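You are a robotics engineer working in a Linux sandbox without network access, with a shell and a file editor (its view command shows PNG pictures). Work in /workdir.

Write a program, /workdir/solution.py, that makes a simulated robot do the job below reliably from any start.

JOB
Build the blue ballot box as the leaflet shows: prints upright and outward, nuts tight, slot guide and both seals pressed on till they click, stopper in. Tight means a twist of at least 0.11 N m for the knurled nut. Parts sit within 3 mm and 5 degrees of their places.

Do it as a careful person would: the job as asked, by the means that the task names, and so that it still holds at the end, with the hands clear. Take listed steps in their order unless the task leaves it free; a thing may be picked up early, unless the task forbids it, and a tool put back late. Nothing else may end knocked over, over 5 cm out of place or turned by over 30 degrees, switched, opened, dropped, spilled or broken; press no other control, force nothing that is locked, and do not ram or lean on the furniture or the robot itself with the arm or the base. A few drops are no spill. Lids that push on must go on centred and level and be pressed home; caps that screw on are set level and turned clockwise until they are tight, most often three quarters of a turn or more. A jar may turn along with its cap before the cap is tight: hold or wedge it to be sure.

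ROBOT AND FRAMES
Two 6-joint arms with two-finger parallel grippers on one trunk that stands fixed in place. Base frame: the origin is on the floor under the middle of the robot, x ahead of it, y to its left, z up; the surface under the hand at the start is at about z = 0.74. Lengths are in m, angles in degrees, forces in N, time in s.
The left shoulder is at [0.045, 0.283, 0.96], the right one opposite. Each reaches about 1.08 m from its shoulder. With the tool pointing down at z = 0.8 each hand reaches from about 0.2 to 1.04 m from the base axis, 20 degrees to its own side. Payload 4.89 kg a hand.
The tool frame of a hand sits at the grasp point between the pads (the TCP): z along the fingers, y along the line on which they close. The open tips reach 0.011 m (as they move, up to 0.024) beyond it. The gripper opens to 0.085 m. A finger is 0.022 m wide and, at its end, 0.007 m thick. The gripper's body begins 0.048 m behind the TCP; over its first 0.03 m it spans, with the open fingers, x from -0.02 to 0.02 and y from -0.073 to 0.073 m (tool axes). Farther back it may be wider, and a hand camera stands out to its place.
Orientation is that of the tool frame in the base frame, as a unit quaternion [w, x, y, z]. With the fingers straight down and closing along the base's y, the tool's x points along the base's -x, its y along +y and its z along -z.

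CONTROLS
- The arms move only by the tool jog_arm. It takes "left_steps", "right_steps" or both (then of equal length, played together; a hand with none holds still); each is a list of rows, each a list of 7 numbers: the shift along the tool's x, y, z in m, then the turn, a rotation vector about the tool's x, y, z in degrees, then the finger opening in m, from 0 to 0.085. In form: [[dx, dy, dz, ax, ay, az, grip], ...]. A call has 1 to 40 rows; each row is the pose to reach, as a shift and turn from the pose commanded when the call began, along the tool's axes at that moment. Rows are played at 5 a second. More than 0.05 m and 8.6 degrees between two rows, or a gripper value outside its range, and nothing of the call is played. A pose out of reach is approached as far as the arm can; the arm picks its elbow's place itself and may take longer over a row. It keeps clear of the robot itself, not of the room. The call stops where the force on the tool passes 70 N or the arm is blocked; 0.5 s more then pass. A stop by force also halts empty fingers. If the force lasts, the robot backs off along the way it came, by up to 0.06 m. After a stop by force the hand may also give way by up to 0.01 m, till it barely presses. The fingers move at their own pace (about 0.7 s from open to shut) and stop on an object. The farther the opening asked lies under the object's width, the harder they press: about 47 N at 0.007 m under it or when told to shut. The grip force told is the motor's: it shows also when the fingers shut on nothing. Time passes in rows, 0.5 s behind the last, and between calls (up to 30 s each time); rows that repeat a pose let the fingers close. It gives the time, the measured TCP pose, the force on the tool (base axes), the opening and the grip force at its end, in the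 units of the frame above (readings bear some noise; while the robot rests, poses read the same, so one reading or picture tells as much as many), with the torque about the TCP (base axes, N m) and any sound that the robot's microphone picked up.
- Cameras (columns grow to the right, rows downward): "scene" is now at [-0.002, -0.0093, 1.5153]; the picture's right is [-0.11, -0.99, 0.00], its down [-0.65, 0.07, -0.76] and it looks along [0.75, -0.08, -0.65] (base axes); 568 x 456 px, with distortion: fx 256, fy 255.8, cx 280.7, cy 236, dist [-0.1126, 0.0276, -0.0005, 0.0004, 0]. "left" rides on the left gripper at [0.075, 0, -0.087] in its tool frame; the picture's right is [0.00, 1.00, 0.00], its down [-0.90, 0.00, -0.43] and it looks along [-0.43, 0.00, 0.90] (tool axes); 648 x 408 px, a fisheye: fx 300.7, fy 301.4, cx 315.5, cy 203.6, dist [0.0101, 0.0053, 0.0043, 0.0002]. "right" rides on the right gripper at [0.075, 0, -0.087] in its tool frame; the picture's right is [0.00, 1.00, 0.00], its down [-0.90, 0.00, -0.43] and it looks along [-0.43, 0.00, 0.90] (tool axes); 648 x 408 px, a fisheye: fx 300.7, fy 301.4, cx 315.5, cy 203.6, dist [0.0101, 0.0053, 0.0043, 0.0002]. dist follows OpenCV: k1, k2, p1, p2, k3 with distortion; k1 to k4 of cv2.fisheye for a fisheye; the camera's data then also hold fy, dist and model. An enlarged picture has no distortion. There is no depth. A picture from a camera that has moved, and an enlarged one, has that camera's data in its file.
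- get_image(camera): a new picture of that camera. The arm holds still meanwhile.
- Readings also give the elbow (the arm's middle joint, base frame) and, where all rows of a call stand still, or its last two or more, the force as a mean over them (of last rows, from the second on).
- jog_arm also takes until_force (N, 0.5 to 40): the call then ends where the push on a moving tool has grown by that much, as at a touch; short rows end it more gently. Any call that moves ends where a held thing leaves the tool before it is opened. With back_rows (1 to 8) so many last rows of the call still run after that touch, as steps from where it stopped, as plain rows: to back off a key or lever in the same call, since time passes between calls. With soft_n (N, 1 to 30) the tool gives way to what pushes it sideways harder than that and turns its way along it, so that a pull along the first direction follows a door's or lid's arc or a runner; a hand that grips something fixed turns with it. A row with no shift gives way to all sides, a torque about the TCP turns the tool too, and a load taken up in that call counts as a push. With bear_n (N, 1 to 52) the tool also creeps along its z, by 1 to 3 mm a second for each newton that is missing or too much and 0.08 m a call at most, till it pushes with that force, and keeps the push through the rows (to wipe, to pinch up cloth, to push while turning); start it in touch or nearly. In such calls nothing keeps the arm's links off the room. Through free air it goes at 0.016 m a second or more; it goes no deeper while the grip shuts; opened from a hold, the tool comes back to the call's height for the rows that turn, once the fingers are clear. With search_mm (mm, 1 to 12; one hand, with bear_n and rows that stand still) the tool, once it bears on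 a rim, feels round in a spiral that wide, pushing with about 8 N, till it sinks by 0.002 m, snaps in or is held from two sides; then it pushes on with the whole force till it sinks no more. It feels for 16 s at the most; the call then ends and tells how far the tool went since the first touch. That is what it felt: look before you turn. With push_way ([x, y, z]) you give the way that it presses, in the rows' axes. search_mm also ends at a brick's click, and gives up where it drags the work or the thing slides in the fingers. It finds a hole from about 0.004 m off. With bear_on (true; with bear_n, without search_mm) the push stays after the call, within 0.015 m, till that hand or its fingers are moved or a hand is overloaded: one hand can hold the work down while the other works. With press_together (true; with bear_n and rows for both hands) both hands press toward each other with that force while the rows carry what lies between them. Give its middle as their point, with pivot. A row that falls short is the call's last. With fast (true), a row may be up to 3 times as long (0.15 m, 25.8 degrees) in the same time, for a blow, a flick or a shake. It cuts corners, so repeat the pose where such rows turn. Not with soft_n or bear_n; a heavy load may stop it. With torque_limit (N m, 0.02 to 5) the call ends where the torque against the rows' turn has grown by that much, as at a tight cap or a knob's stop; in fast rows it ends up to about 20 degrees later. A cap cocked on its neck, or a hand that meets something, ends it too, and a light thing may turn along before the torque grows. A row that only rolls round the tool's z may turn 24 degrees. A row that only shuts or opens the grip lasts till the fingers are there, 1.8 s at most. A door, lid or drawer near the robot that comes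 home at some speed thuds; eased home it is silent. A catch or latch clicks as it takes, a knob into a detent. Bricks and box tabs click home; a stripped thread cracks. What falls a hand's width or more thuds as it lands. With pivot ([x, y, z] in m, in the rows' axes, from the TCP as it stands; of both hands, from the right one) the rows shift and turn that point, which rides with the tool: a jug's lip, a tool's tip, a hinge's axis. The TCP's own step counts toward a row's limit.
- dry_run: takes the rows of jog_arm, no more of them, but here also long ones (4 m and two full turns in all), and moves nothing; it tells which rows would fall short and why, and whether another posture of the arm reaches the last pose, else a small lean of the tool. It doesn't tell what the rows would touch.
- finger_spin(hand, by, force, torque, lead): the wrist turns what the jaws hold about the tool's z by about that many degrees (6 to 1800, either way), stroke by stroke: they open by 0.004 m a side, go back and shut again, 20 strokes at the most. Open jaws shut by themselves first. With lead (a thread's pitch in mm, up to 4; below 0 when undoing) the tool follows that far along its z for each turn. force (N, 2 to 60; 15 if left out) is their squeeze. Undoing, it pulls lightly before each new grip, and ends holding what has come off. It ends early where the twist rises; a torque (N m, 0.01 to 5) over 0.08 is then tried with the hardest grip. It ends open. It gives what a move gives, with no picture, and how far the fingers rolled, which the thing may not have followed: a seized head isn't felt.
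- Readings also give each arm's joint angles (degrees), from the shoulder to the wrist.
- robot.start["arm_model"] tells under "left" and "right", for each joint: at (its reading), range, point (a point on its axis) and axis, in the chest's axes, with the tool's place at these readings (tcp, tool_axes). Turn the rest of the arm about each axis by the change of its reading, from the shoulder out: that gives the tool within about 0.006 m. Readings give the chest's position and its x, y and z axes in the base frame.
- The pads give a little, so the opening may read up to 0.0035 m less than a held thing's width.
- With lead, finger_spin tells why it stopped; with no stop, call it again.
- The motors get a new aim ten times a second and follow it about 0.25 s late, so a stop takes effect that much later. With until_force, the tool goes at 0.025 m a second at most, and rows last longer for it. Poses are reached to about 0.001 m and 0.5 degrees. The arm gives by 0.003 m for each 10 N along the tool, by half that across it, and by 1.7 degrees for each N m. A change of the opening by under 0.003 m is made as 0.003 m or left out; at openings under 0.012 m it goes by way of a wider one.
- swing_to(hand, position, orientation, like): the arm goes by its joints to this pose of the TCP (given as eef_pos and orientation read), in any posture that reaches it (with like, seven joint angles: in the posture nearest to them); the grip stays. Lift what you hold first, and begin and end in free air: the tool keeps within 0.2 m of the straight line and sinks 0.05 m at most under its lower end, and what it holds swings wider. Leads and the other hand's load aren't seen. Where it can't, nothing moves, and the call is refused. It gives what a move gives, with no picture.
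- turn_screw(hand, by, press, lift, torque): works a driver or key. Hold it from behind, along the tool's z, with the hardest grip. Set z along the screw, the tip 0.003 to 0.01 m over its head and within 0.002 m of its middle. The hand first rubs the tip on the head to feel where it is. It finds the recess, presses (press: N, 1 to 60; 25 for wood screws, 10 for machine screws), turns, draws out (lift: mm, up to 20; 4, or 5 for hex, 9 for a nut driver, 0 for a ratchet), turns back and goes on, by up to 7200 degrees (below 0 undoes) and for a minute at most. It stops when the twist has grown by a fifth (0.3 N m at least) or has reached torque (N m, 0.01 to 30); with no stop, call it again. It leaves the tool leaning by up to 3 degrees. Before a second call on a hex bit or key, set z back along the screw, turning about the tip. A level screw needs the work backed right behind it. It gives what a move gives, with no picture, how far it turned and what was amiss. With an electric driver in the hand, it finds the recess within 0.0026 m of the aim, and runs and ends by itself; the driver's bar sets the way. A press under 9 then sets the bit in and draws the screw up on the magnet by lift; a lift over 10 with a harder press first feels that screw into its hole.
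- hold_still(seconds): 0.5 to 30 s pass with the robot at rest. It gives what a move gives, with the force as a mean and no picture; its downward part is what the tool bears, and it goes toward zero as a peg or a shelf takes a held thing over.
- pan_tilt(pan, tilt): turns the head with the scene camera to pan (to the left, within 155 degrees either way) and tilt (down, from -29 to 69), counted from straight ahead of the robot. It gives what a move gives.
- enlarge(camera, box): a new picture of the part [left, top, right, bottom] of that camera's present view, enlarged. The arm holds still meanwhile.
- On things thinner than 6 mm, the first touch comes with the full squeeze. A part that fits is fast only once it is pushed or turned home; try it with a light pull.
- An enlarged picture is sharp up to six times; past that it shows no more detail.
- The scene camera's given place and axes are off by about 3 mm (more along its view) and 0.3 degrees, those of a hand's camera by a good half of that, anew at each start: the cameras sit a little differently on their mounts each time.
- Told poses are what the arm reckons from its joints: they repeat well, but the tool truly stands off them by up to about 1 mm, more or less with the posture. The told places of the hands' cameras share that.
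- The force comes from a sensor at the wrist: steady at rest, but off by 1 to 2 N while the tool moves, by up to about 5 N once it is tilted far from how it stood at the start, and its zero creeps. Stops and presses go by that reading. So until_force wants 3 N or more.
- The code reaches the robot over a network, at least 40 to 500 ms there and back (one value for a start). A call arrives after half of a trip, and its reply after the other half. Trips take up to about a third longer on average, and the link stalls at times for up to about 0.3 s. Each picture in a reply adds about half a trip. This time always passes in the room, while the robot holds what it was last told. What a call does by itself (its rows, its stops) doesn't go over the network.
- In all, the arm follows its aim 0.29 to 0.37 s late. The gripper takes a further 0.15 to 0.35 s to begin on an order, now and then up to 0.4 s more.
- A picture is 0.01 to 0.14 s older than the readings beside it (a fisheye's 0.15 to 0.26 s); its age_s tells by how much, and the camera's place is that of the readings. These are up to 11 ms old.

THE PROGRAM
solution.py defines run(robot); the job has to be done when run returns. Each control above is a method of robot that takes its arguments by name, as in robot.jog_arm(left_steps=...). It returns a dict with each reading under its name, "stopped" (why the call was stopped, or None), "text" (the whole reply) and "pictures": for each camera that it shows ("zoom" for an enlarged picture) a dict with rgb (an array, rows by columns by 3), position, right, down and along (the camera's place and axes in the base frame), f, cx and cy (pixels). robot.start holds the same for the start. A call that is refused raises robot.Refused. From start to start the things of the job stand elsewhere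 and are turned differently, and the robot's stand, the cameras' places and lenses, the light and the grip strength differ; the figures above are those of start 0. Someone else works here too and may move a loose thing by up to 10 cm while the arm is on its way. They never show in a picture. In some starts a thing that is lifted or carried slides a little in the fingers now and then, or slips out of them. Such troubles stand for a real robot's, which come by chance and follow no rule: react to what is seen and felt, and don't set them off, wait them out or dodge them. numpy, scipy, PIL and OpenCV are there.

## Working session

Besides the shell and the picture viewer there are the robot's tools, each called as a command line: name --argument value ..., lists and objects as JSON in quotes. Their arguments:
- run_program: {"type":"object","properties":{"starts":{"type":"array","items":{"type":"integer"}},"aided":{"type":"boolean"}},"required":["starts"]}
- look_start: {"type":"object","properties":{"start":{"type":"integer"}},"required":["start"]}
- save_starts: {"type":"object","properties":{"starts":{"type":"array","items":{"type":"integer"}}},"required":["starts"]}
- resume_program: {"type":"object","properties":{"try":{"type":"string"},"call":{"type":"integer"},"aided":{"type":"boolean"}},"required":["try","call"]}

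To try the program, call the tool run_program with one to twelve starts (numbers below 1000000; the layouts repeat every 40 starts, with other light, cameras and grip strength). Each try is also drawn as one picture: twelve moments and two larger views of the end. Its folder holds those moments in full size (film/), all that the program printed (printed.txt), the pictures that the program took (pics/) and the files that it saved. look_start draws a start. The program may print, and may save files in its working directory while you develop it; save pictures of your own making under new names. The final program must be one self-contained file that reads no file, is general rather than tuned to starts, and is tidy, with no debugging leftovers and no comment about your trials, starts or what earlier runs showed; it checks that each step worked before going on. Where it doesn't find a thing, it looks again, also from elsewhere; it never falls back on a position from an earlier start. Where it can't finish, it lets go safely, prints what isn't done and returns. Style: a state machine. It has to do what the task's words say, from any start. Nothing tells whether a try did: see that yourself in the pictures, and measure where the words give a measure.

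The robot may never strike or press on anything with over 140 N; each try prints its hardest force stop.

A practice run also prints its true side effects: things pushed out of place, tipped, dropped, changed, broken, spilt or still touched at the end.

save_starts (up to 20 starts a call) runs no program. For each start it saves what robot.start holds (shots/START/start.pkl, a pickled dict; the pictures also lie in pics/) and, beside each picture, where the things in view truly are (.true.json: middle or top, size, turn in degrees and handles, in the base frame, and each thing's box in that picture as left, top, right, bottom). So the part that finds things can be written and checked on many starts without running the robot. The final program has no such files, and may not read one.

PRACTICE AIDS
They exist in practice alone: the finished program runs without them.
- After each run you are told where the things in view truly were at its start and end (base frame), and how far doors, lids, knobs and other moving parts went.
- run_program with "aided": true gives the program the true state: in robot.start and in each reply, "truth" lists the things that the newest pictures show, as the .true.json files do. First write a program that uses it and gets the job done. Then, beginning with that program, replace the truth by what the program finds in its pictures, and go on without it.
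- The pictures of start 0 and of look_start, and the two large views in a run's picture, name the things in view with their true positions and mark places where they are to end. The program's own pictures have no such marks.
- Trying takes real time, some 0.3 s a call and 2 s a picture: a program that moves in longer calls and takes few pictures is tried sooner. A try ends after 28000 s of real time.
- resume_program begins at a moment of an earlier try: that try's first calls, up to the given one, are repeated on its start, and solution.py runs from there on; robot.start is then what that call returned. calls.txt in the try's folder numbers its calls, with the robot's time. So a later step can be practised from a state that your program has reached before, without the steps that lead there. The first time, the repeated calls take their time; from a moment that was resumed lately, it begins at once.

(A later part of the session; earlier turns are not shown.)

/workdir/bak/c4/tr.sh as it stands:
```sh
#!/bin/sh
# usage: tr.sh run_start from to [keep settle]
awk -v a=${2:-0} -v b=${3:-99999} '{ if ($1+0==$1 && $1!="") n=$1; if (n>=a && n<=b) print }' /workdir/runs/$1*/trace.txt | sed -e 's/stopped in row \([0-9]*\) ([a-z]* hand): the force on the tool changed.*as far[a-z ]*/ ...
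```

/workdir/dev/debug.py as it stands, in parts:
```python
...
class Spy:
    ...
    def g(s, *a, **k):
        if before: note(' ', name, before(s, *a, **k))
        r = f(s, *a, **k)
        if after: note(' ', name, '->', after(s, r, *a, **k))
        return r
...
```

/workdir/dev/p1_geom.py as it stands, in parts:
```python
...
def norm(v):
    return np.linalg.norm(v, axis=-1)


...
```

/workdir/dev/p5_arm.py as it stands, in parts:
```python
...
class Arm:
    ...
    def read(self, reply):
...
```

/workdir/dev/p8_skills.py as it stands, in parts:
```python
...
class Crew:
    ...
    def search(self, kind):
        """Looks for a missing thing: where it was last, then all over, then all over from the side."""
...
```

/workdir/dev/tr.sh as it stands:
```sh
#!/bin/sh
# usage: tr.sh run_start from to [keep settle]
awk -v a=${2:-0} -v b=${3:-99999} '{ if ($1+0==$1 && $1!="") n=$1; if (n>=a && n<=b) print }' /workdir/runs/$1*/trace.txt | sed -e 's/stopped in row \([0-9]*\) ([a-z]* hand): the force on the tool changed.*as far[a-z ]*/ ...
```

```bash
cd /workdir; dev/tr.sh 023_start66 24 80 | grep -v "^ *[a-z]* 0\.[0-9]* -\?0\.[0-9]* 0\.[0-9]* yaw" ; echo ======; dev/tr.sh 023_start57 24 125 | grep -v "^ *[a-z]* 0\.[0-9]* -\?0\.[0-9]* 0\.[0-9]* yaw" | cut -c1-140
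```

```text
 24 35.9 survey -> edge 0.641 missing []
 24 35.9 == MAKE_ROOM wall 338 cpu 61
 24 35.9 take right nut at 0.7347 -0.1363 0.7400 yaw 0.00 lean 0.00 tilt 0
 26 68.8 see v12 nut [0.86] [0.4 0.3 -0.5] [-0. 0. 0.]
 28 76.2 take -> gap 0.0198
 29 78.2 set_down 0.7160 -0.0450 0.7400 yaw 0.00 lean 0.00
 31 80.1 see v13 other [0.84, 0.84] [-0.1 0.1 0.2] [-0.3 0.2 0. ]
 33 86.7 ! right row 10 (right hand): touch [0.4 -0.1 0.7] z 0.7677 gap 0.0198
 35 90.4 == MAKE_ROOM wall 374 cpu 65
 35 90.4 slide base [-120. -60. 0.] [0. 0. 10.]
 35 90.4 take right base at 0.9133 -0.1176 0.7400 yaw 21.95 lean 0.00 tilt 10
 38 100.0 see v14 base [0.9] [0.3 1.2 0.1] [0.1 0. -0.1]
 40 107.2 take -> gap 0.0038
 41 111.0 ! right row 13 (right hand): the held thing left the tool [0.9 0.6 1. ] z 0.7815 gap 0.0
 44 114.9 see v15 base [0.38, 0.64] [20.2 6.9 0.1] [0. 0.1 -11.4]
 44 114.9 TROUBLE the base has been moved | update < slide < make_room < step
 44 114.9 == RECOVER wall 397 cpu 69
 46 120.8 == MAKE_ROOM wall 400 cpu 69
 46 120.8 slide base [-84. -48. 0.] [0. 0. 10.]
 46 120.8 take right base at 0.8782 -0.1367 0.7426 yaw 14.88 lean 0.00 tilt 10
 48 123.3 see v16 base [0.86] [4.2 2.6 -0.2] [-0. 0.1 2.6]
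 50 130.5 take -> gap 0.0038
 51 133.4 ! right row 9 (right hand): the held thing left the tool [-0.1 1. 0.7] z 0.7816 gap 0.0
 54 137.3 see v17 base [0.39, 0.67] [16. 6.8 0.1] [0. 0.1 -9.6]
 54 137.3 TROUBLE the base has been moved | update < slide < make_room < step
 54 137.3 == RECOVER wall 420 cpu 72
 56 143.4 == MAKE_ROOM wall 422 cpu 72
 56 143.4 slide base [-72. -24. 0.] [0. 0. 25.]
 56 143.4 take right base at 0.8645 -0.1468 0.7448 yaw 10.61 lean 0.00 tilt 10
 59 150.9 see v18 base [0.66, 0.82] [7.1 -2. 0.1] [-0. 0. 2.8]
 61 158.7 TROUBLE the fingers missed the base | close_on < take < slide < make_room < step
 61 158.7 == RECOVER wall 435 cpu 75
 63 162.6 find_again base
 63 162.6 search base
 65 165.2 survey -> edge 0.641 missing []
 65 165.2 == MAKE_ROOM wall 442 cpu 76
 65 165.2 take right nut at 0.6586 -0.1342 0.7400 yaw -0.00 lean 0.00 tilt 0
 67 170.3 see v20 nut [0.86] [0.3 0.2 -0.6] [-0. 0. 0.]
 69 177.6 take -> gap 0.0198
 70 179.6 set_down 0.7910 -0.0200 0.7400 yaw -0.00 lean 0.00
 72 184.0 see v21 other [0.84, 0.85] [0.1 0.1 0.5] [-0.3 0.2 -0. ]
 74 190.7 ! right row 9 (right hand): touch [0.4 0.4 1. ] z 0.7671 gap 0.0198
 76 194.6 == MAKE_ROOM wall 473 cpu 79
 76 194.6 slide base [-72. -36. 0.] [0. 0. 10.]
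 76 194.6 take right base at 0.8694 -0.1454 0.7400 yaw 13.55 lean 0.00 tilt 10
 79 203.2 see v22 base [0.92] [0.6 1.4 0. ] [0.1 0. -0.1]
======
 24 29.1 survey -> edge 0.592 missing []
 24 29.1 == MAKE_ROOM wall 301 cpu 51
 24 29.1 == POSTS wall 305 cpu 51
 24 29.1 take right post at 0.6962 0.0237 0.7500 yaw -4.40 lean 0.12 tilt 0
 26 61.7 see v12 post [0.95] [-0.2 -1.4 0.6] [-0.1 -0. -0.5]
 28 69.2 take -> gap 0.0220
 31 74.5 see v13 base [0.9] [-0.2 -0.3 0. ] [-0. 0. -0.1]
 32 74.5 see v14 other [0.93] [-0.6 0.3 0.1] [0.3 -0.4 -0.1]
 37 91.0 ! right row 14 (right hand): touch [0.3 0. 1.2] z 0.8597 gap 0.022
 37 91.0 insert -> [0.3 -0.1 0.8] [0.1 -0.4 -0.1] f [0.3 0. 1.2]
 40 94.5 see v15 post [0.93] [-0.5 0.2 0.3] [-0. 0. -0.1]
 40 94.5 == POSTS wall 371 cpu 58
 40 94.5 take right post at 0.7013 0.0798 0.7501 yaw -4.69 lean 0.21 tilt 0
 42 98.3 see v16 post [0.93] [-0.4 -1.6 0.6] [-0.2 0. -0.2]
 44 106.1 take -> gap 0.0220
 47 112.8 see v17 base [] [0.5 0.2 0.3] [-0.1 0. 0.1]
 48 112.8 see v18 other [0.91] [-0.3 -0.1 -0.1] [-0.3 -0.1 0. ]
 54 129.4 ! right row 14 (right hand): touch [0.4 -0.8 1.2] z 0.8592 gap 0.022
 54 129.4 insert -> [-0.6 0.2 0.8] [-0.2 0.4 0.2] f [0.4 -0.8 1.2]
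 57 132.9 see v19 post [0.95] [-0.6 0.4 0.5] [-0. 0. 0.3]
 57 132.9 == POSTS wall 415 cpu 64
 57 132.9 take right post at 0.7054 0.1357 0.7500 yaw -4.90 lean 0.16 tilt 0
 59 138.0 see v20 post [0.92] [0.1 -2. 0.6] [-0.2 0. 0. ]
 61 145.6 take -> gap 0.0220
 64 152.3 see v21 base [] [0.1 0. -0. ] [-0. 0. 0.1]
 65 152.3 see v22 other [0.92] [-0.5 -0. 0.3] [0. 0. -0.1]
 70 167.2 ! right row 11 (right hand): touch [-0.3 0. 0.6] z 0.8596 gap 0.022
 70 167.2 insert -> [-0.2 -0. 0.9] [-0.1 0.2 -0.4] f [-0.3 0. 0.6]
 73 170.6 see v23 post [0.92] [0.2 -0. 0.6] [-0. 0. -0.4]
 73 170.6 == POSTS wall 467 cpu 70
 73 170.6 take right post at 0.7096 0.1912 0.7502 yaw -4.62 lean 0.04 tilt 10
 76 177.3 see v24 post [0.94] [0.3 -1.3 0.3] [-0.1 0. -0.3]
 78 184.6 take -> gap 0.0220
 81 190.9 see v25 base [] [-0.9 0.4 0.1] [0. 0. 0.]
 82 190.9 see v26 other [0.93] [-0.1 -0.3 0.1] [-0.4 0.1 0. ]
 87 205.3 ! right row 10 (right hand): touch [0.8 -1.5 1.6] z 0.8630 gap 0.022
 89 209.6 TROUBLE the post sticks on its way down | insert < fit < fit_next < step
 89 209.6 == RECOVER wall 519 cpu 74
 90 213.6 == POSTS wall 525 cpu 74
 92 215.5 see v27 base [] [0.3 -0.2 0.1] [-0. -0. -0.]
 93 215.5 see v28 other [0.93] [-0. 0. -2.1] [0.2 0.4 0.1]
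 99 232.1 ! right row 11 (right hand): touch [0.7 0. 0.4] z 0.8628 gap 0.022
 99 232.1 insert -> [-0.3 0.4 0.9] [0.4 0.1 0.2] f [0.7 0. 0.4]
 102 235.5 see v29 post [] [0. 0.4 0.5] [-0. 0. 0.2]
 102 235.5 == POSTS wall 558 cpu 77
 102 235.5 == PANELS wall 558 cpu 77
 102 235.5 take left window at 0.7821 0.0552 0.7480 yaw -91.39 lean 0.00 tilt 40
 105 241.2 see v30 window [0.93] [0.9 -0.7 0.1] [0. 0.1 0.1]
 107 247.7 take -> gap 0.0032
 111 254.5 see v31 other [] [-0.6 -0.2 -0.3] [-0.1 -0.2 0. ]
 113 258.3 see v32 other [0.91] [0.4 -0. 0. ] [0. 0.2 -0.2]
 120 273.3 see v33 base [] [-0. -0. 0.4] [-0. 0. 0.]
 121 273.3 see v34 other [0.84, 0.84] [0. 0.3 -0. ] [0.1 -0. -0.2]
 123 277.1 see v35 base [0.79] [1.9 0.2 0.8] [-0.1 -0. 0.4]
 123 277.1 see v35 other [0.96] [-0.4 0. -0.1] [0. 0. 0.]
```

```bash
cd /workdir; export OMP_NUM_THREADS=1; F='^ *[a-z]* 0\.[0-9]* -\?0\.[0-9]* 0\.[0-9]* yaw'; grep -n -A32 "== STOPPER" runs/023_start55/trace.txt | sed -e 's/  */ /g' | grep -v settle | cut -c1-150 | tail -n +3 | head -34;  echo; grep -B6 -A12 "TROUBLE" runs/023_start51/trace.txt | grep -v "$F" | sed -e 's/  */ /g' | cut -c1-150; python3 dev/lv.py 023_start64:14 023_start64:15 023_start66:14 023_start66:15 023_start66:17 023_start66:18
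```

```text
349- 545 1306.0 see v150 stopper [0.86] [-0.9 -0.7 1.8] [-0. 3.2 0.5]
350- 547 1312.7 take -> gap 0.0122
351- 550 1319.4 see v151 top [0.91] [ 0.2 -0.1 -0.9] [ 0. 0. -0.3]
352- 551 1319.4 see v152 other [0.55, 0.77] [-0.2 0.7 -7.4] [-1. -0. -0.2]
353- 553 1323.5 see v153 other [0.8, 0.75] [0.2 0.2 0.5] [0.3 0.2 0.1]
356- 560 1336.5 ! right row 9 (right hand): touch [-1. -0.4 0.2] z 0.9215 gap 0.0122
358- 563 1341.6 ! right row 9 (right hand): touch [-0.7 -0.6 0.3] z 0.9210 gap 0.0122
360- 567 1348.0 ! right row 9 (right hand): touch [-1.5 -0.5 -0.3] z 0.9208 gap 0.0122
362- 570 1353.3 ! right row 9 (right hand): touch [-0.9 -0.4 -0.3] z 0.9209 gap 0.0122
364- 575 1360.7 ! right row 9 (right hand): touch [-0.5 -0.5 0.7] z 0.9212 gap 0.0122
366- 578 1365.7 ! right row 9 (right hand): touch [-0.9 -0.2 0.8] z 0.9215 gap 0.0122
368- 583 1373.1 ! right row 9 (right hand): touch [ 0.2 -0.5 1.1] z 0.9209 gap 0.0122
370- 587 1379.6 ! right row 9 (right hand): touch [-0.7 -0.4 0.8] z 0.9207 gap 0.0122
371- 588 1381.0 TROUBLE the stopper doesn't find its opening | insert < fit < fit_next < step
372- 588 1381.0 == RECOVER wall 2032 cpu 204
373: 589 1383.8 == STOPPER wall 2034 cpu 204
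374- 591 1385.8 see v154 top [0.91] [-0.4 0.2 -0.4] [0.1 0. 0.2]
375- 592 1385.8 see v155 other [0.82, 0.82] [-0.1 -1.3 -1.6] [ 1.1 0.6 -0.1]
377- 597 1396.6 ! right row 5 (right hand): touch [-0.4 0.6 0.4] z 0.9178 gap 0.0122
378- 598 1398.7 insert -> [ 0.6 -0.1 1.5] [-0.1 -0.3 -0.2] f [ 1.6 -0.9 8.9]
379- 601 1402.5 see v156 stopper [0.86] [0.4 0.5 2.6] [-1.8 -1.2 -0.1]
380: 601 1402.5 == STOPPER wall 2061 cpu 207
381- 601 1402.5 == CHECK wall 2061 cpu 207
382- 603 1407.0 see v157 top [0.84, 0.84] [ 0.1 -0.2 -0.6] [0. 0. 0.]
383- 604 1407.0 see v158 seal [0.94] [-0.1 0.4 -0.5] [ 0.1 0. -0. ]
384- 605 1407.0 see v159 seal [0.84, 0.84] [-0.5 0.4 -0.3] [-0. -0. 0.]
385- 606 1407.0 see v160 stopper [0.63, 0.66] [ 0.4 -0.1 -0.1] [-0.4 0.3 0.1]
386- 607 1416.6 end wall 2074 cpu 212

 280 765.7 see v74 nut [0.8, 0.8] [ 0. 0.1 -0.6] [ 0. -0.1 -0. ]
 282 783.6 ! right stopped: the twist at the wrist rose to the torque asked for [0.1 0.4 0.5] z 0.8915 gap 0.0304
 284 787.9 screw_down -> 0.7725 -0.1624 0.8637 yaw -5.01 lean 0.00
 284 787.9 == NUTS wall 1227 cpu 118
 284 787.9 take right nut at 0.7081 -0.2935 0.7400 yaw -0.00 lean 0.00 tilt 19
 286 792.5 see v75 nut [0.89] [0.1 0.4 0.2] [-0. -0. -0.]
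 288 800.2 TROUBLE the fingers missed the nut | close_on < take < pick < fit < fit_next < step
 288 800.2 == RECOVER wall 1235 cpu 119
 290 804.4 find_again nut
 290 804.4 search nut
 292 807.1 survey -> edge 0.592 missing []
```

View /tmp/m.png

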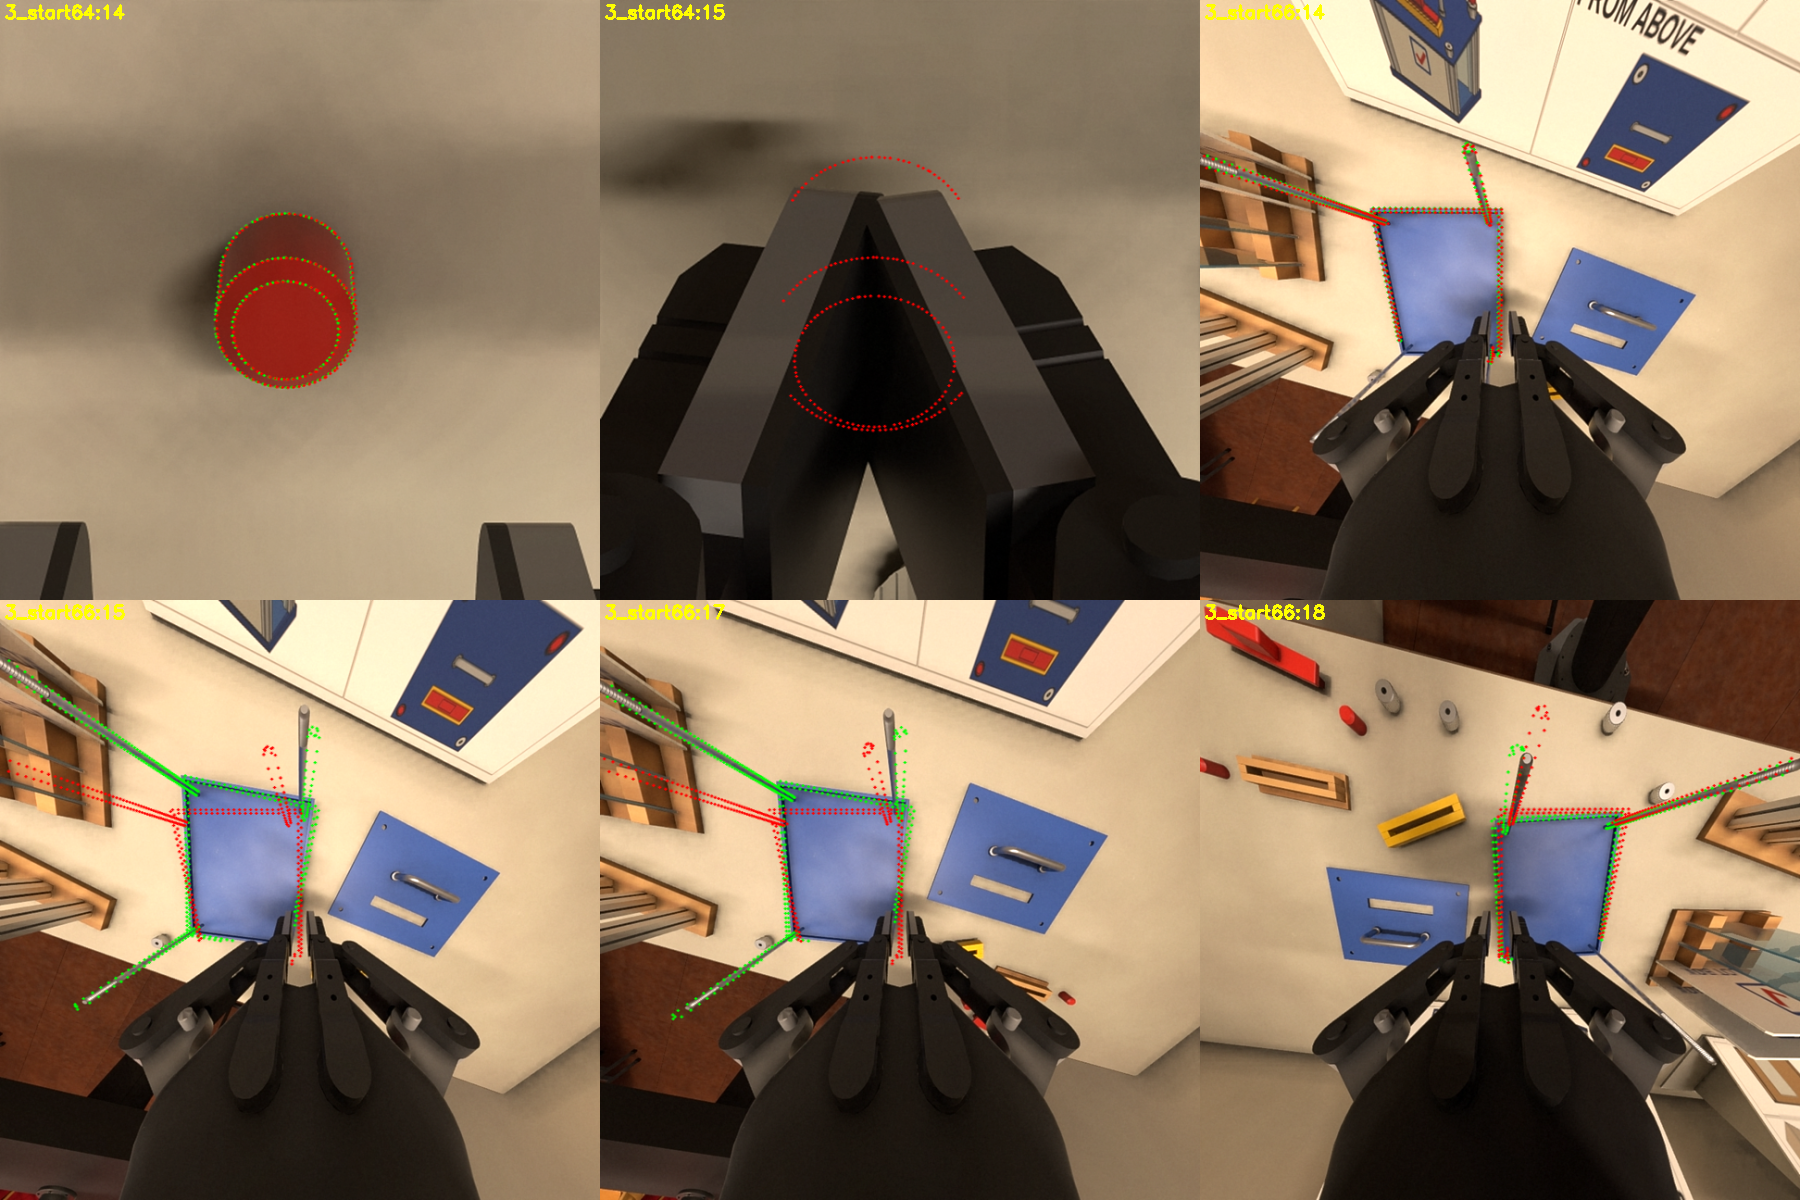

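```bash
cd /workdir; cat > dev/tx.py <<'E'
import sys,re
run,a,b=sys.argv[1],int(sys.argv[2]),int(sys.argv[3]); h=sys.argv[4] if len(sys.argv)>4 else 'right'
T=open(f'/workdir/runs/{run}/texts.txt').read()
for m in re.finditer(r'(?ms)^(\d+) (\w+) (\{.*?\})\n(.*?)(?=^\d+ \w+ \{|\Z)',T):
    n=int(m[1])
    if a<=n<=b:
        if m[2]=='enlarge': print(n,'picture'); continue
        t=m[4]; g=lambda k:(re.search(k+r': (.*)',t) or [0,''])[1]
        odd=[l[:90] for l in t.splitlines() if l.startswith(('heard','stopped','row','note'))]
        print(n,re.sub(r"[' ]|_steps",'',m[3])[:100],'t',g('clock'),g(h+'_eef_pos'),'F',g(h+'_contact_force'),'M',g(h+'_wrist_torque'),'gap',g(h+'_finger_gap'),g(h+'_grasp_force'),*odd)
E
python3 dev/tx.py 023_start64 38 43; python3 dev/tx.py 023_start55 554 560;  python3 dev/tx.py 023_start55 593 599; grep -A22 "== STOPPER" runs/023_start44/trace.txt | tail -22| sed -e 's/  */ /g' | cut -c1-150; grep -A14 "== STOPPER" runs/023_start51/trace.txt | head -14| sed -e 's/  */ /g' | cut -c1-150
```

```text
38 {right:(9,[0.0002,-0.0002,0.0697,-0.0065,-0.0995,-0.0,0.03]),until_force:6} t 89.7 [0.73, -0.3184, 0.7689] F [-0.2, 0.4, -0.6] M [-0.07, -0.04, 0.06] gap 0.0305 0.0
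39 {right:(2,[0.0,0.0,0.0,0.0,0.0,0.0,0.0])} t 91.2 [0.73, -0.3184, 0.769] F [0.4, 0.5, 0.1] M [-0.1, 0.08, 0.04] gap 0.0157 45.9
40 {right:(5,[-0.0,0.0,-0.025,0.0,0.0,0.0,0.0])} t 92.9 [0.7298, -0.3186, 0.7945] F [0.7, 0.4, 0.0] M [-0.06, 0.11, 0.01] gap 0.0157 45.6
41 {right:(9,[0.0861,0.0736,0.0046,-0.0946,-0.1388,-0.1,0.0])} t 95.4 [0.6434, -0.2448, 0.7899] F [-0.2, 1.0, 0.5] M [-0.14, -0.04, 0.03] gap 0.0151 39.1
42 picture
43 {right:(16,[-0.0005,0.0002,-0.13,0.0,0.0,0.0,0.0])} t 101.5 [0.6433, -0.2453, 0.9194] F [-0.1, 0.3, 0.0] M [-0.05, -0.02, 0.0] gap 0.0151 38.6
554 {right:(3,[-0.0002,-0.0004,0.0095,-0.0595,-0.2912,0.1246,0.0])} t 1326.7 [0.7787, -0.1482, 0.9255] F [-0.4, -0.8, -0.3] M [0.13, -0.05, 0.0] gap 0.0122 42.5
555 {right:(2,[-0.0001,-0.0005,-0.0,0.0,0.0,0.0,0.0])} t 1327.9 [0.7777, -0.1478, 0.9258] F [-1.2, -0.5, -0.2] M [0.1, -0.18, -0.02] gap 0.0122 42.3
556 {right:(2,[-0.0003,0.0001,0.0002,0.0,0.0,0.0,0.0])} t 1329.1 [0.7777, -0.1488, 0.9257] F [-0.8, -0.3, 0.0] M [0.07, -0.13, -0.02] gap 0.0122 41.5
557 {right:(9,[-0.0001,-0.0001,0.0072,0.0,0.0,0.0,0.0]),until_force:4} t 1331.7 [0.7782, -0.149, 0.9208] F [-0.8, -0.8, 3.4] M [0.07, 0.01, 0.0] gap 0.0122 42.5
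558 {right:(3,[0.0,0.0,-0.004,0.0,0.0,0.0,0.0])} t 1333.0 [0.7783, -0.149, 0.9208] F [0.2, -0.8, -3.3] M [0.1, -0.01, -0.01] gap 0.0122 42.0
559 {right:(2,[-0.0007,0.0004,-0.0034,0.0,0.0,0.0,0.0])} t 1334.2 [0.7783, -0.149, 0.9259] F [-0.2, -0.6, -0.9] M [0.11, -0.03, -0.01] gap 0.0122 42.0
560 {right:(9,[-0.0001,-0.0001,0.0072,0.0,0.0,0.0,0.0]),until_force:4} t 1336.5 [0.7787, -0.1492, 0.9215] F [-1.0, -0.4, 0.2] M [0.1, -0.12, -0.01] gap 0.0122 41.6 stopped in row 9 (right hand): the force on the tool changed by as much as was asked; the 
593 {right:(3,[0.0017,0.0,0.0075,-0.2187,-1.2642,-0.3718,0.0])} t 1390.0 [0.7775, -0.1457, 0.9268] F [-1.0, -0.7, 0.4] M [0.12, -0.16, 0.01] gap 0.0122 42.2
594 {right:(2,[-0.0005,-0.0001,-0.0002,0.0,0.0,0.0,0.0])} t 1391.1 [0.7775, -0.1458, 0.927] F [-1.0, -0.8, 0.1] M [0.14, -0.16, 0.02] gap 0.0122 41.6
595 {right:(2,[-0.0004,-0.0,-0.0,0.0,0.0,0.0,0.0])} t 1392.3 [0.7775, -0.1468, 0.9271] F [-1.2, -0.3, 0.2] M [0.07, -0.18, 0.0] gap 0.0122 41.7
596 {right:(9,[0.0001,-0.0001,0.0072,0.0,0.0,0.0,0.0]),until_force:4} t 1394.9 [0.7775, -0.1468, 0.9199] F [-0.6, -0.7, -0.4] M [0.1, -0.09, 0.0] gap 0.0122 41.7
597 {right:(7,[0.0001,-0.0001,0.0088,0.0,0.0,0.0,0.0]),until_force:6} t 1396.6 [0.778, -0.1466, 0.9178] F [-0.4, 0.6, 0.4] M [-0.07, -0.09, -0.01] gap 0.0122 42.3 stopped in row 5 (right hand): the force on the tool changed by as much as was asked; the 
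598 {right:(7,[0.0001,-0.0001,0.007,0.0,0.0,0.0,0.0]),until_force:12} t 1398.7 [0.778, -0.1465, 0.9156] F [1.6, -0.9, 8.9] M [0.08, -0.02, 0.04] gap 0.0122 41.7
599 {right:(2,[0.0,0.0,0.0,0.0,0.0,0.0,0.0202])} t 1400.5 [0.7779, -0.1465, 0.9156] F [0.0, -0.4, 0.0] M [0.08, 0.01, -0.01] gap 0.0208 0.1
--
 515 1223.1 == STOPPER wall 1882 cpu 205
 515 1223.1 take right stopper at 0.8069 -0.4302 0.7400 yaw 114.36 lean 0.00 tilt 0
 517 1227.9 see v134 stopper [0.87] [ 1.1 -1.2 -0.3] [-0.1 0.6 0.2]
 519 1234.1 take -> gap 0.0120
 523 1243.8 see v135 top [0.92] [-0.2 -0.3 -0.5] [-0. 0.1 0. ]
 524 1243.8 see v136 other [0.73, 0.76] [-0.4 -0.4 0.4] [ 0. -0. -0.1]
 526 1248.5 settle -> [ 0.2 -0.3 0. ] [ 0. -0.1 0.2]
 527 1250.8 ! right row 9 (right hand): touch [-0.2 -0.3 0.2] z 0.9151 gap 0.012
 531 1255.3 settle -> [-0.5 0.2 0. ] [ 0. -0.1 0.2]
 532 1257.5 ! right row 8 (right hand): touch [ 0.5 -0.8 0.6] z 0.9153 gap 0.012
 534 1259.9 settle -> [0.1 0. 0.1] [ 0.2 0.4 -0.3]
 536 1264.6 ! right row 7 (right hand): touch [ 1. -0.8 -0.3] z 0.9070 gap 0.012
 536 1264.6 insert -> [0.2 1.2 1. ] [ 0.2 0.4 -0.3] f [ 1. -0.8 -0.3]
 539 1267.9 see v137 stopper [0.89] [0.6 0.5 0.9] [ 0.7 0.5 -0.3]
 539 1267.9 == STOPPER wall 1931 cpu 209
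 539 1267.9 == CHECK wall 1931 cpu 209
 541 1272.5 see v138 top [0.89] [-0.1 0.9 -0.2] [ 0. 0. -0.]
 542 1272.5 see v139 seal [] [ 0.5 -0.1 -0.5] [0.1 0. 0. ]
 543 1272.5 see v140 seal [0.86] [-0.3 0.2 -0.5] [-0. -0. -0.]
 544 1272.5 see v141 stopper [0.7, 0.69] [0.9 0.2 1. ] [ 0.5 -0.3 -0.4]
 545 1279.7 end wall 1942 cpu 212
 513 1446.1 == STOPPER wall 2064 cpu 194
 513 1446.1 take right stopper at 0.6722 -0.6594 0.7400 yaw 125.25 lean 0.00 tilt 0
 515 1451.3 see v130 stopper [0.88] [ 0.5 0.2 -0.3] [ 0.5 -0.4 -0.1]
 517 1459.2 take -> gap 0.0122
 521 1469.2 see v131 top [0.89] [0.1 0.3 0.3] [-0. -0.1 0. ]
 522 1469.2 see v132 other [0.89] [-0.1 -0.1 -0.7] [-2.8 0.1 0.4]
 524 1473.7 see v133 other [0.79, 0.8] [-0. 0. 1.4] [ 2.6 -0.2 -0. ]
 526 1477.7 see v134 other [0.84, 0.85] [-0.4 0.1 -1.7] [-2.5 0.1 0. ]
 527 1481.8 settle -> [0.2 0.2 0.1] [-0.1 -0. 0.5]
 528 1484.5 ! right row 9 (right hand): touch [0.3 0.1 1.6] z 0.9158 gap 0.0122
 532 1491.0 settle -> [-0. -0.7 -0.1] [-0.1 0. 0. ]
 533 1493.7 ! right row 9 (right hand): touch [0.5 1.2 1.2] z 0.9161 gap 0.0122
 536 1498.6 settle -> [ 0.2 -0.1 0.4] [-0.1 0. 0. ]
 537 1501.5 ! right row 9 (right hand): touch [1.1 0.1 0.4] z 0.9157 gap 0.0122
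```

```bash
cd /workdir; export OMP_NUM_THREADS=1; python3 dev/lv.py 023_start51:132 023_start51:133 023_start55:153 023_start55:150 023_start55:156 023_start64:15:r
```

```text
(no output)
```

View /tmp/m.png

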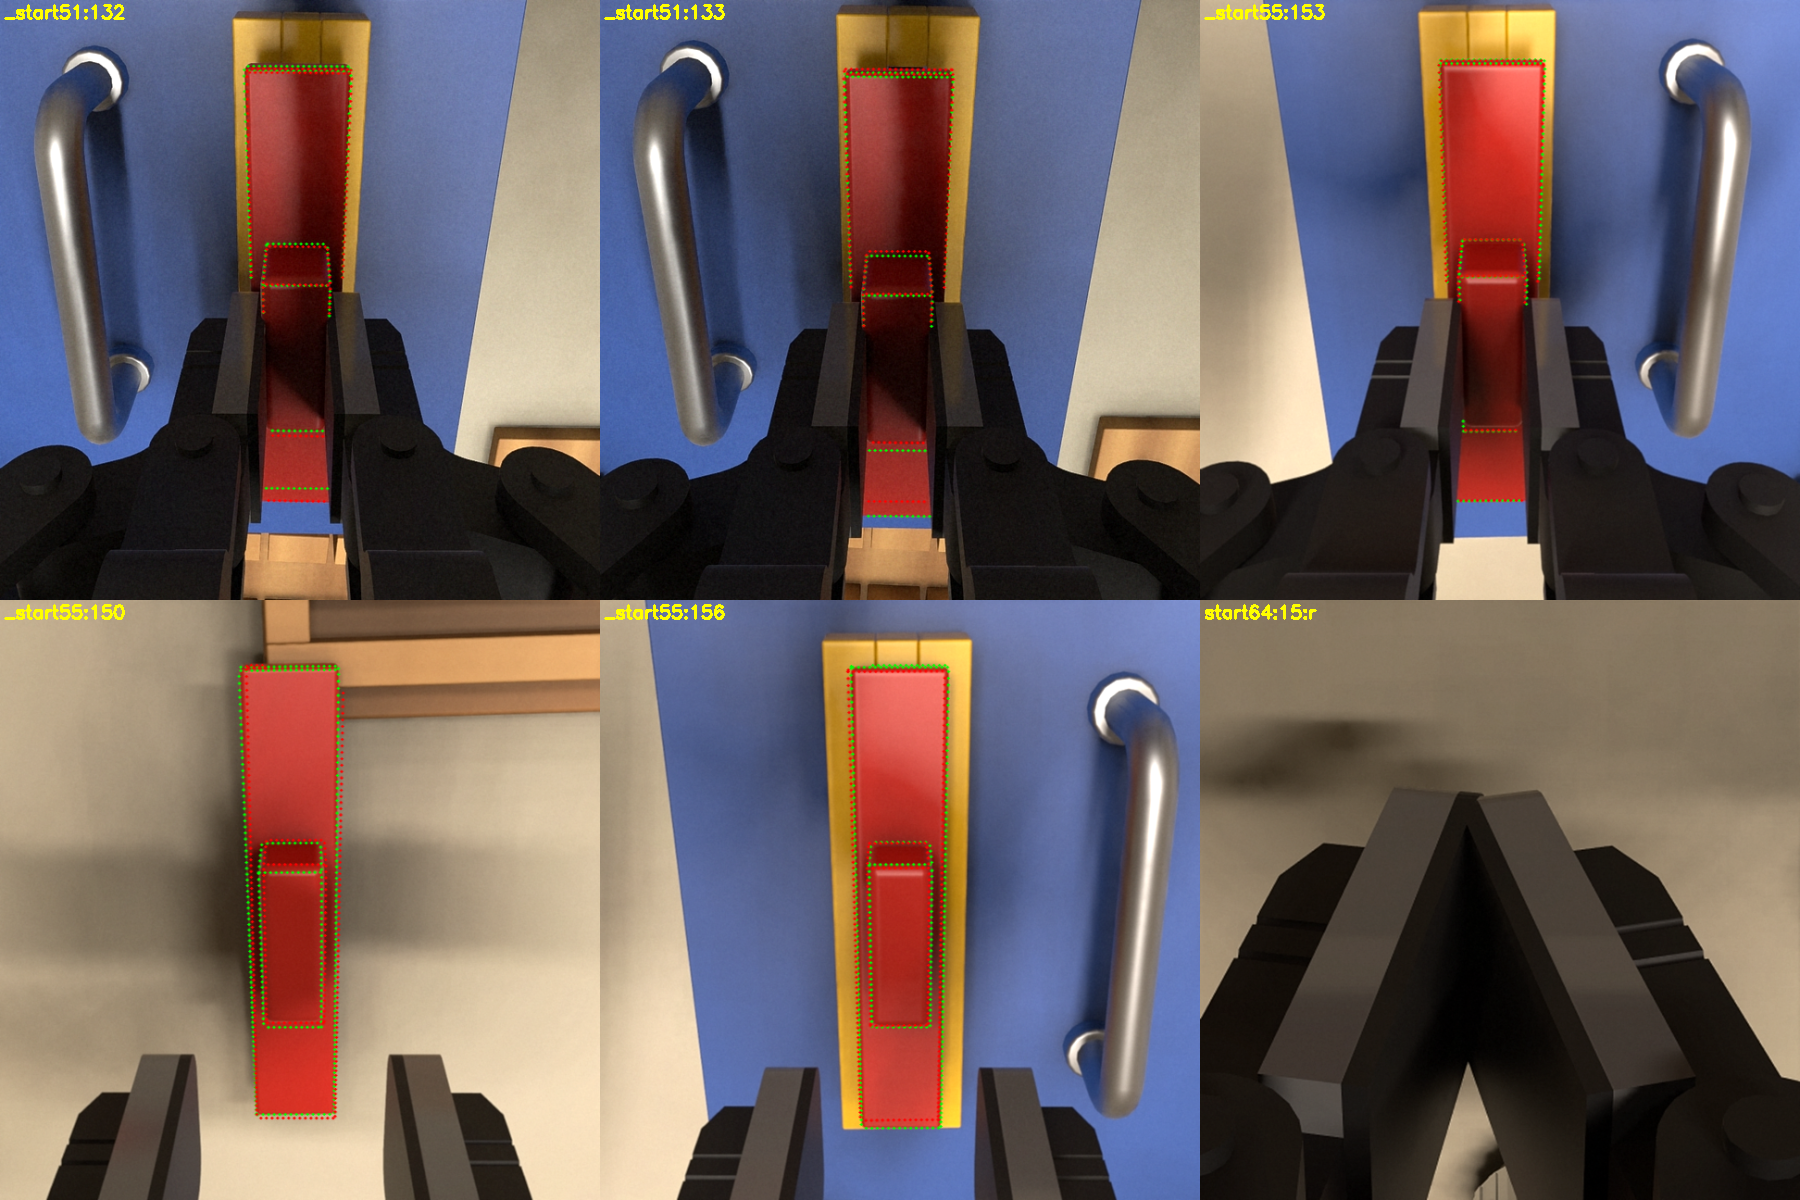

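```bash
cd /workdir; cat > dev/shifts.py <<'E'
import sys,re,glob,numpy as np
for d in sorted(sum([glob.glob(f'/workdir/runs/{r}_start*') for r in sys.argv[1:]],[])):
    out=[];cur=None;n=0
    for l in open(d+'/trace.txt'):
        m=re.search(r'([\d.]+) +take (left|right) (\w+)',l)
        if m: cur=m[3]; n+=1
        m=re.search(r'take -> gap',l)
        if m: t0=float(l.split()[1])
        m=re.search(r'see (v\d+) other \[(.*?)\] \[(.*?)\] \[(.*?)\]',l)
        if m:
            a,b=np.array(m[3].split(),float),np.array(m[4].split(),float)
            if np.linalg.norm(a)>1.9 or np.linalg.norm(b)>1.9: out.append('%d:%s %s %s%s'%(n,cur,m[1],a.tolist(),b.tolist()))
        if 'left the fingers' in l or 'made out' in l: out.append('%d:%s OUT+%.0fs'%(n,cur,float(l.split()[1])-t0))
        if re.search('has been moved|isn.t where',l): out.append('%d:%s MOVED'%(n,cur))
    print(d.split('/')[-1],'picks',n,'; '.join(dict.fromkeys(out)).replace(', ',','))
E
python3 dev/shifts.py 022 023; python3 dev/tx.py 023_start40 99 102; python3 dev/tx.py 023_start44 509 512; python3 dev/tx.py 023_start55 85 87; sed -n '/^101 /,/^102 /p' runs/023_start40/texts.txt | grep -v "joint\|elbow\|chest\|left_" 
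```

```text
022_start36 picks 23 9:printed v56 [-0.3,-6.5,0.6][-0.3,-0.1,-0.3]; 18:stopper MOVED; 20:stopper MOVED; 21:stopper MOVED; 22:stopper MOVED; 23:stopper MOVED
022_start39 picks 0 
022_start7 picks 10 
022_start8 picks 9 6:window v36 [0.3,-1.0,-13.8][0.1,0.1,0.2]; 6:window v40 [-0.1,0.0,-6.1][0.1,0.6,0.0]; 9:top MOVED; 9:top v61 [-0.4,-2.2,-4.6][0.8,1.7,0.3]; 9:top v62 [-0.0,2.0,4.2][-0.7,1.5,-0.3]; 9:top v67 [-1.2,9.1,16.8][0.5,1.0,2.4]; 9:top v70 [-0.3,-1.6,-1.4][-1.0,0.2,-0.7]; 9:top v72 [1.3,-8.0,-16.8][1.6,1.6,-2.6]
023_start40 picks 6 5:post v26 [-0.4,-0.4,-2.8][0.2,-0.5,-0.1]; 6:post OUT+4s
023_start44 picks 21 4:post v22 [-0.4,-0.5,-3.2][0.2,-0.2,-0.0]; 7:window v37 [-0.9,-0.1,-2.9][-0.0,0.3,0.0]; 20:stopper OUT+3s
023_start47 picks 14 1:guide v13 [-0.1,-0.1,-3.4][0.4,0.2,-0.3]; 13:nut v79 [-1.1,0.0,0.5][0.1,-2.4,0.0]
023_start48 picks 12 1:post v14 [0.0,0.8,-2.0][-0.1,-0.1,-0.1]; 7:printed OUT+2s; 8:printed MOVED; 9:printed MOVED
023_start51 picks 19 7:window v38 [0.6,-1.1,1.5][0.1,-0.2,-0.2]; 19:stopper v132 [-0.1,-0.1,-0.7][-2.8,0.1,0.4]; 19:stopper v133 [-0.0,0.0,1.4][2.6,-0.2,-0.0]; 19:stopper v134 [-0.4,0.1,-1.7][-2.5,0.1,0.0]
023_start55 picks 19 3:post v20 [-0.2,0.3,-3.0][0.1,0.1,0.3]; 5:post OUT+2s; 19:stopper v152 [-0.2,0.7,-7.4][-1.0,-0.0,-0.2]; 19:stopper v155 [-0.1,-1.3,-1.6][1.1,0.6,-0.1]
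023_start57 picks 12 4:post v28 [-0.0,0.0,-2.1][0.2,0.4,0.1]; 8:printed v52 [-0.0,-2.9,-0.0][1.8,0.1,-0.4]; 8:printed v56 [0.2,3.8,0.0][-0.1,0.0,0.0]; 8:printed v58 [-0.2,-4.8,0.3][0.2,-0.0,-0.0]; 8:printed v60 [0.2,5.2,-0.0][-0.0,0.0,0.0]
023_start64 picks 2 2:seal OUT+4s; 2:seal OUT+13s; 2:seal OUT+22s; 2:seal OUT+31s; 2:seal OUT+40s; 2:seal OUT+49s
023_start66 picks 17 2:base MOVED; 3:base MOVED; 11:window v45 [0.5,-1.1,-7.3][1.1,0.4,0.0]; 12:window OUT+2s
023_start69 picks 16 6:post OUT+21s; 10:window v74 [0.1,0.5,-3.9][0.0,-0.0,0.0]; 11:printed v79 [-0.3,-1.1,-0.2][3.1,-0.1,0.2]
023_start78 picks 19 18:stopper v129 [-0.5,0.2,0.7][1.8,1.5,-0.2]; 19:stopper v134 [1.1,-0.2,-2.2][0.7,1.6,0.2]
023_start79 picks 3 
99 {right:(2,[0.0,0.0,0.0,0.0,0.0,0.0,0.0])} t 240.9 [0.6982, 0.2536, 0.8599] F [-0.4, -0.2, 0.0] M [-0.01, -0.09, 0.01] gap 0.022 38.9
100 {right:(7,[-0.0078,-0.0001,-0.0443,0.0,0.0,0.0,0.0])} t 243.1 [0.6981, 0.2534, 0.905] F [-0.6, 0.2, -0.6] M [-0.03, -0.1, 0.0] gap 0.022 38.6
101 {right:(17,[-0.114,-0.3088,-0.076,0.9212,-0.1454,3.8941,0.0])} t 244.7 [0.6822, 0.2369, 1.0189] F [0.5, 0.6, -0.3] M [-0.1, 0.06, -0.01] gap 0.0 29.1 heard: thud stopped in row 4 (right hand): the held thing left the tool; the commanded pose is now the
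102 {right:(2,[0.0,0.0,0.0,0.0,0.0,0.0,0.013])} t 246.2 [0.6819, 0.2367, 1.0191] F [0.2, 0.3, -0.2] M [-0.04, 0.02, -0.01] gap 0.0129 0.0 heard: thud
509 {right:(2,[0.0,0.0,0.0,0.0,0.0,0.0,0.0])} t 1213.5 [0.8065, -0.43, 0.7798] F [-0.1, -0.7, -0.2] M [0.07, -0.03, 0.04] gap 0.012 44.0
510 {right:(6,[0.0002,-0.0003,-0.03,0.0,0.0,0.0,0.0])} t 1215.4 [0.8058, -0.4298, 0.8098] F [-0.1, -0.7, -0.9] M [0.07, -0.02, 0.03] gap 0.012 44.2
511 {right:(20,[0.1877,0.0542,-0.1595,-0.0269,-0.5911,-109.5092,0.0])} t 1216.9 [0.8058, -0.4296, 0.9389] F [-0.1, -0.7, -0.9] M [0.09, 0.01, 0.01] gap 0.0 35.1 stopped in row 5 (right hand): the held thing left the tool; the commanded pose is now the
512 {right:(2,[0.0,0.0,0.0,0.0,0.0,0.0,0.013])} t 1218.3 [0.8058, -0.4297, 0.9391] F [-0.4, -0.5, -1.1] M [0.06, -0.04, 0.02] gap 0.0128 0.1
85 {right:(2,[0.0,0.0,0.0,0.0,0.0,0.0,0.0])} t 210.6 [0.6531, 0.2078, 0.8574] F [-0.8, -0.3, 0.1] M [0.06, -0.12, 0.01] gap 0.0221 42.1
86 {right:(7,[0.0,0.0001,-0.045,0.0,0.0,0.0,0.0])} t 212.3 [0.653, 0.2077, 0.9027] F [-0.7, -0.4, -0.8] M [0.05, -0.08, 0.0] gap 0.0 31.6 stopped in row 6 (right hand): the held thing left the tool; the commanded pose is now the
87 {right:(2,[0.0,0.0,0.0,0.0,0.0,0.0,0.013])} t 214.0 [0.6531, 0.2077, 0.9027] F [-0.4, -0.4, -0.9] M [0.06, -0.05, 0.01] gap 0.0128 0.0
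101 jog_arm {'right_steps': (17, [-0.114, -0.3088, -0.076, 0.9212, -0.1454, 3.8941, 0.0])}
clock: 244.7
right_eef_pos: [0.6822, 0.2369, 1.0189]
right_orientation: [0.09, -0.092, 0.992, 0.005]
right_contact_force: [0.5, 0.6, -0.3]
right_wrist_torque: [-0.1, 0.06, -0.01]
right_finger_gap: 0.0
right_grasp_force: 29.1
head pan, tilt: [-9.3, 42.5]
heard: thud
stopped in row 4 (right hand): the held thing left the tool; the commanded pose is now the measured one

102 jog_arm {'right_steps': (2, [0.0, 0.0, 0.0, 0.0, 0.0, 0.0, 0.013])}
```

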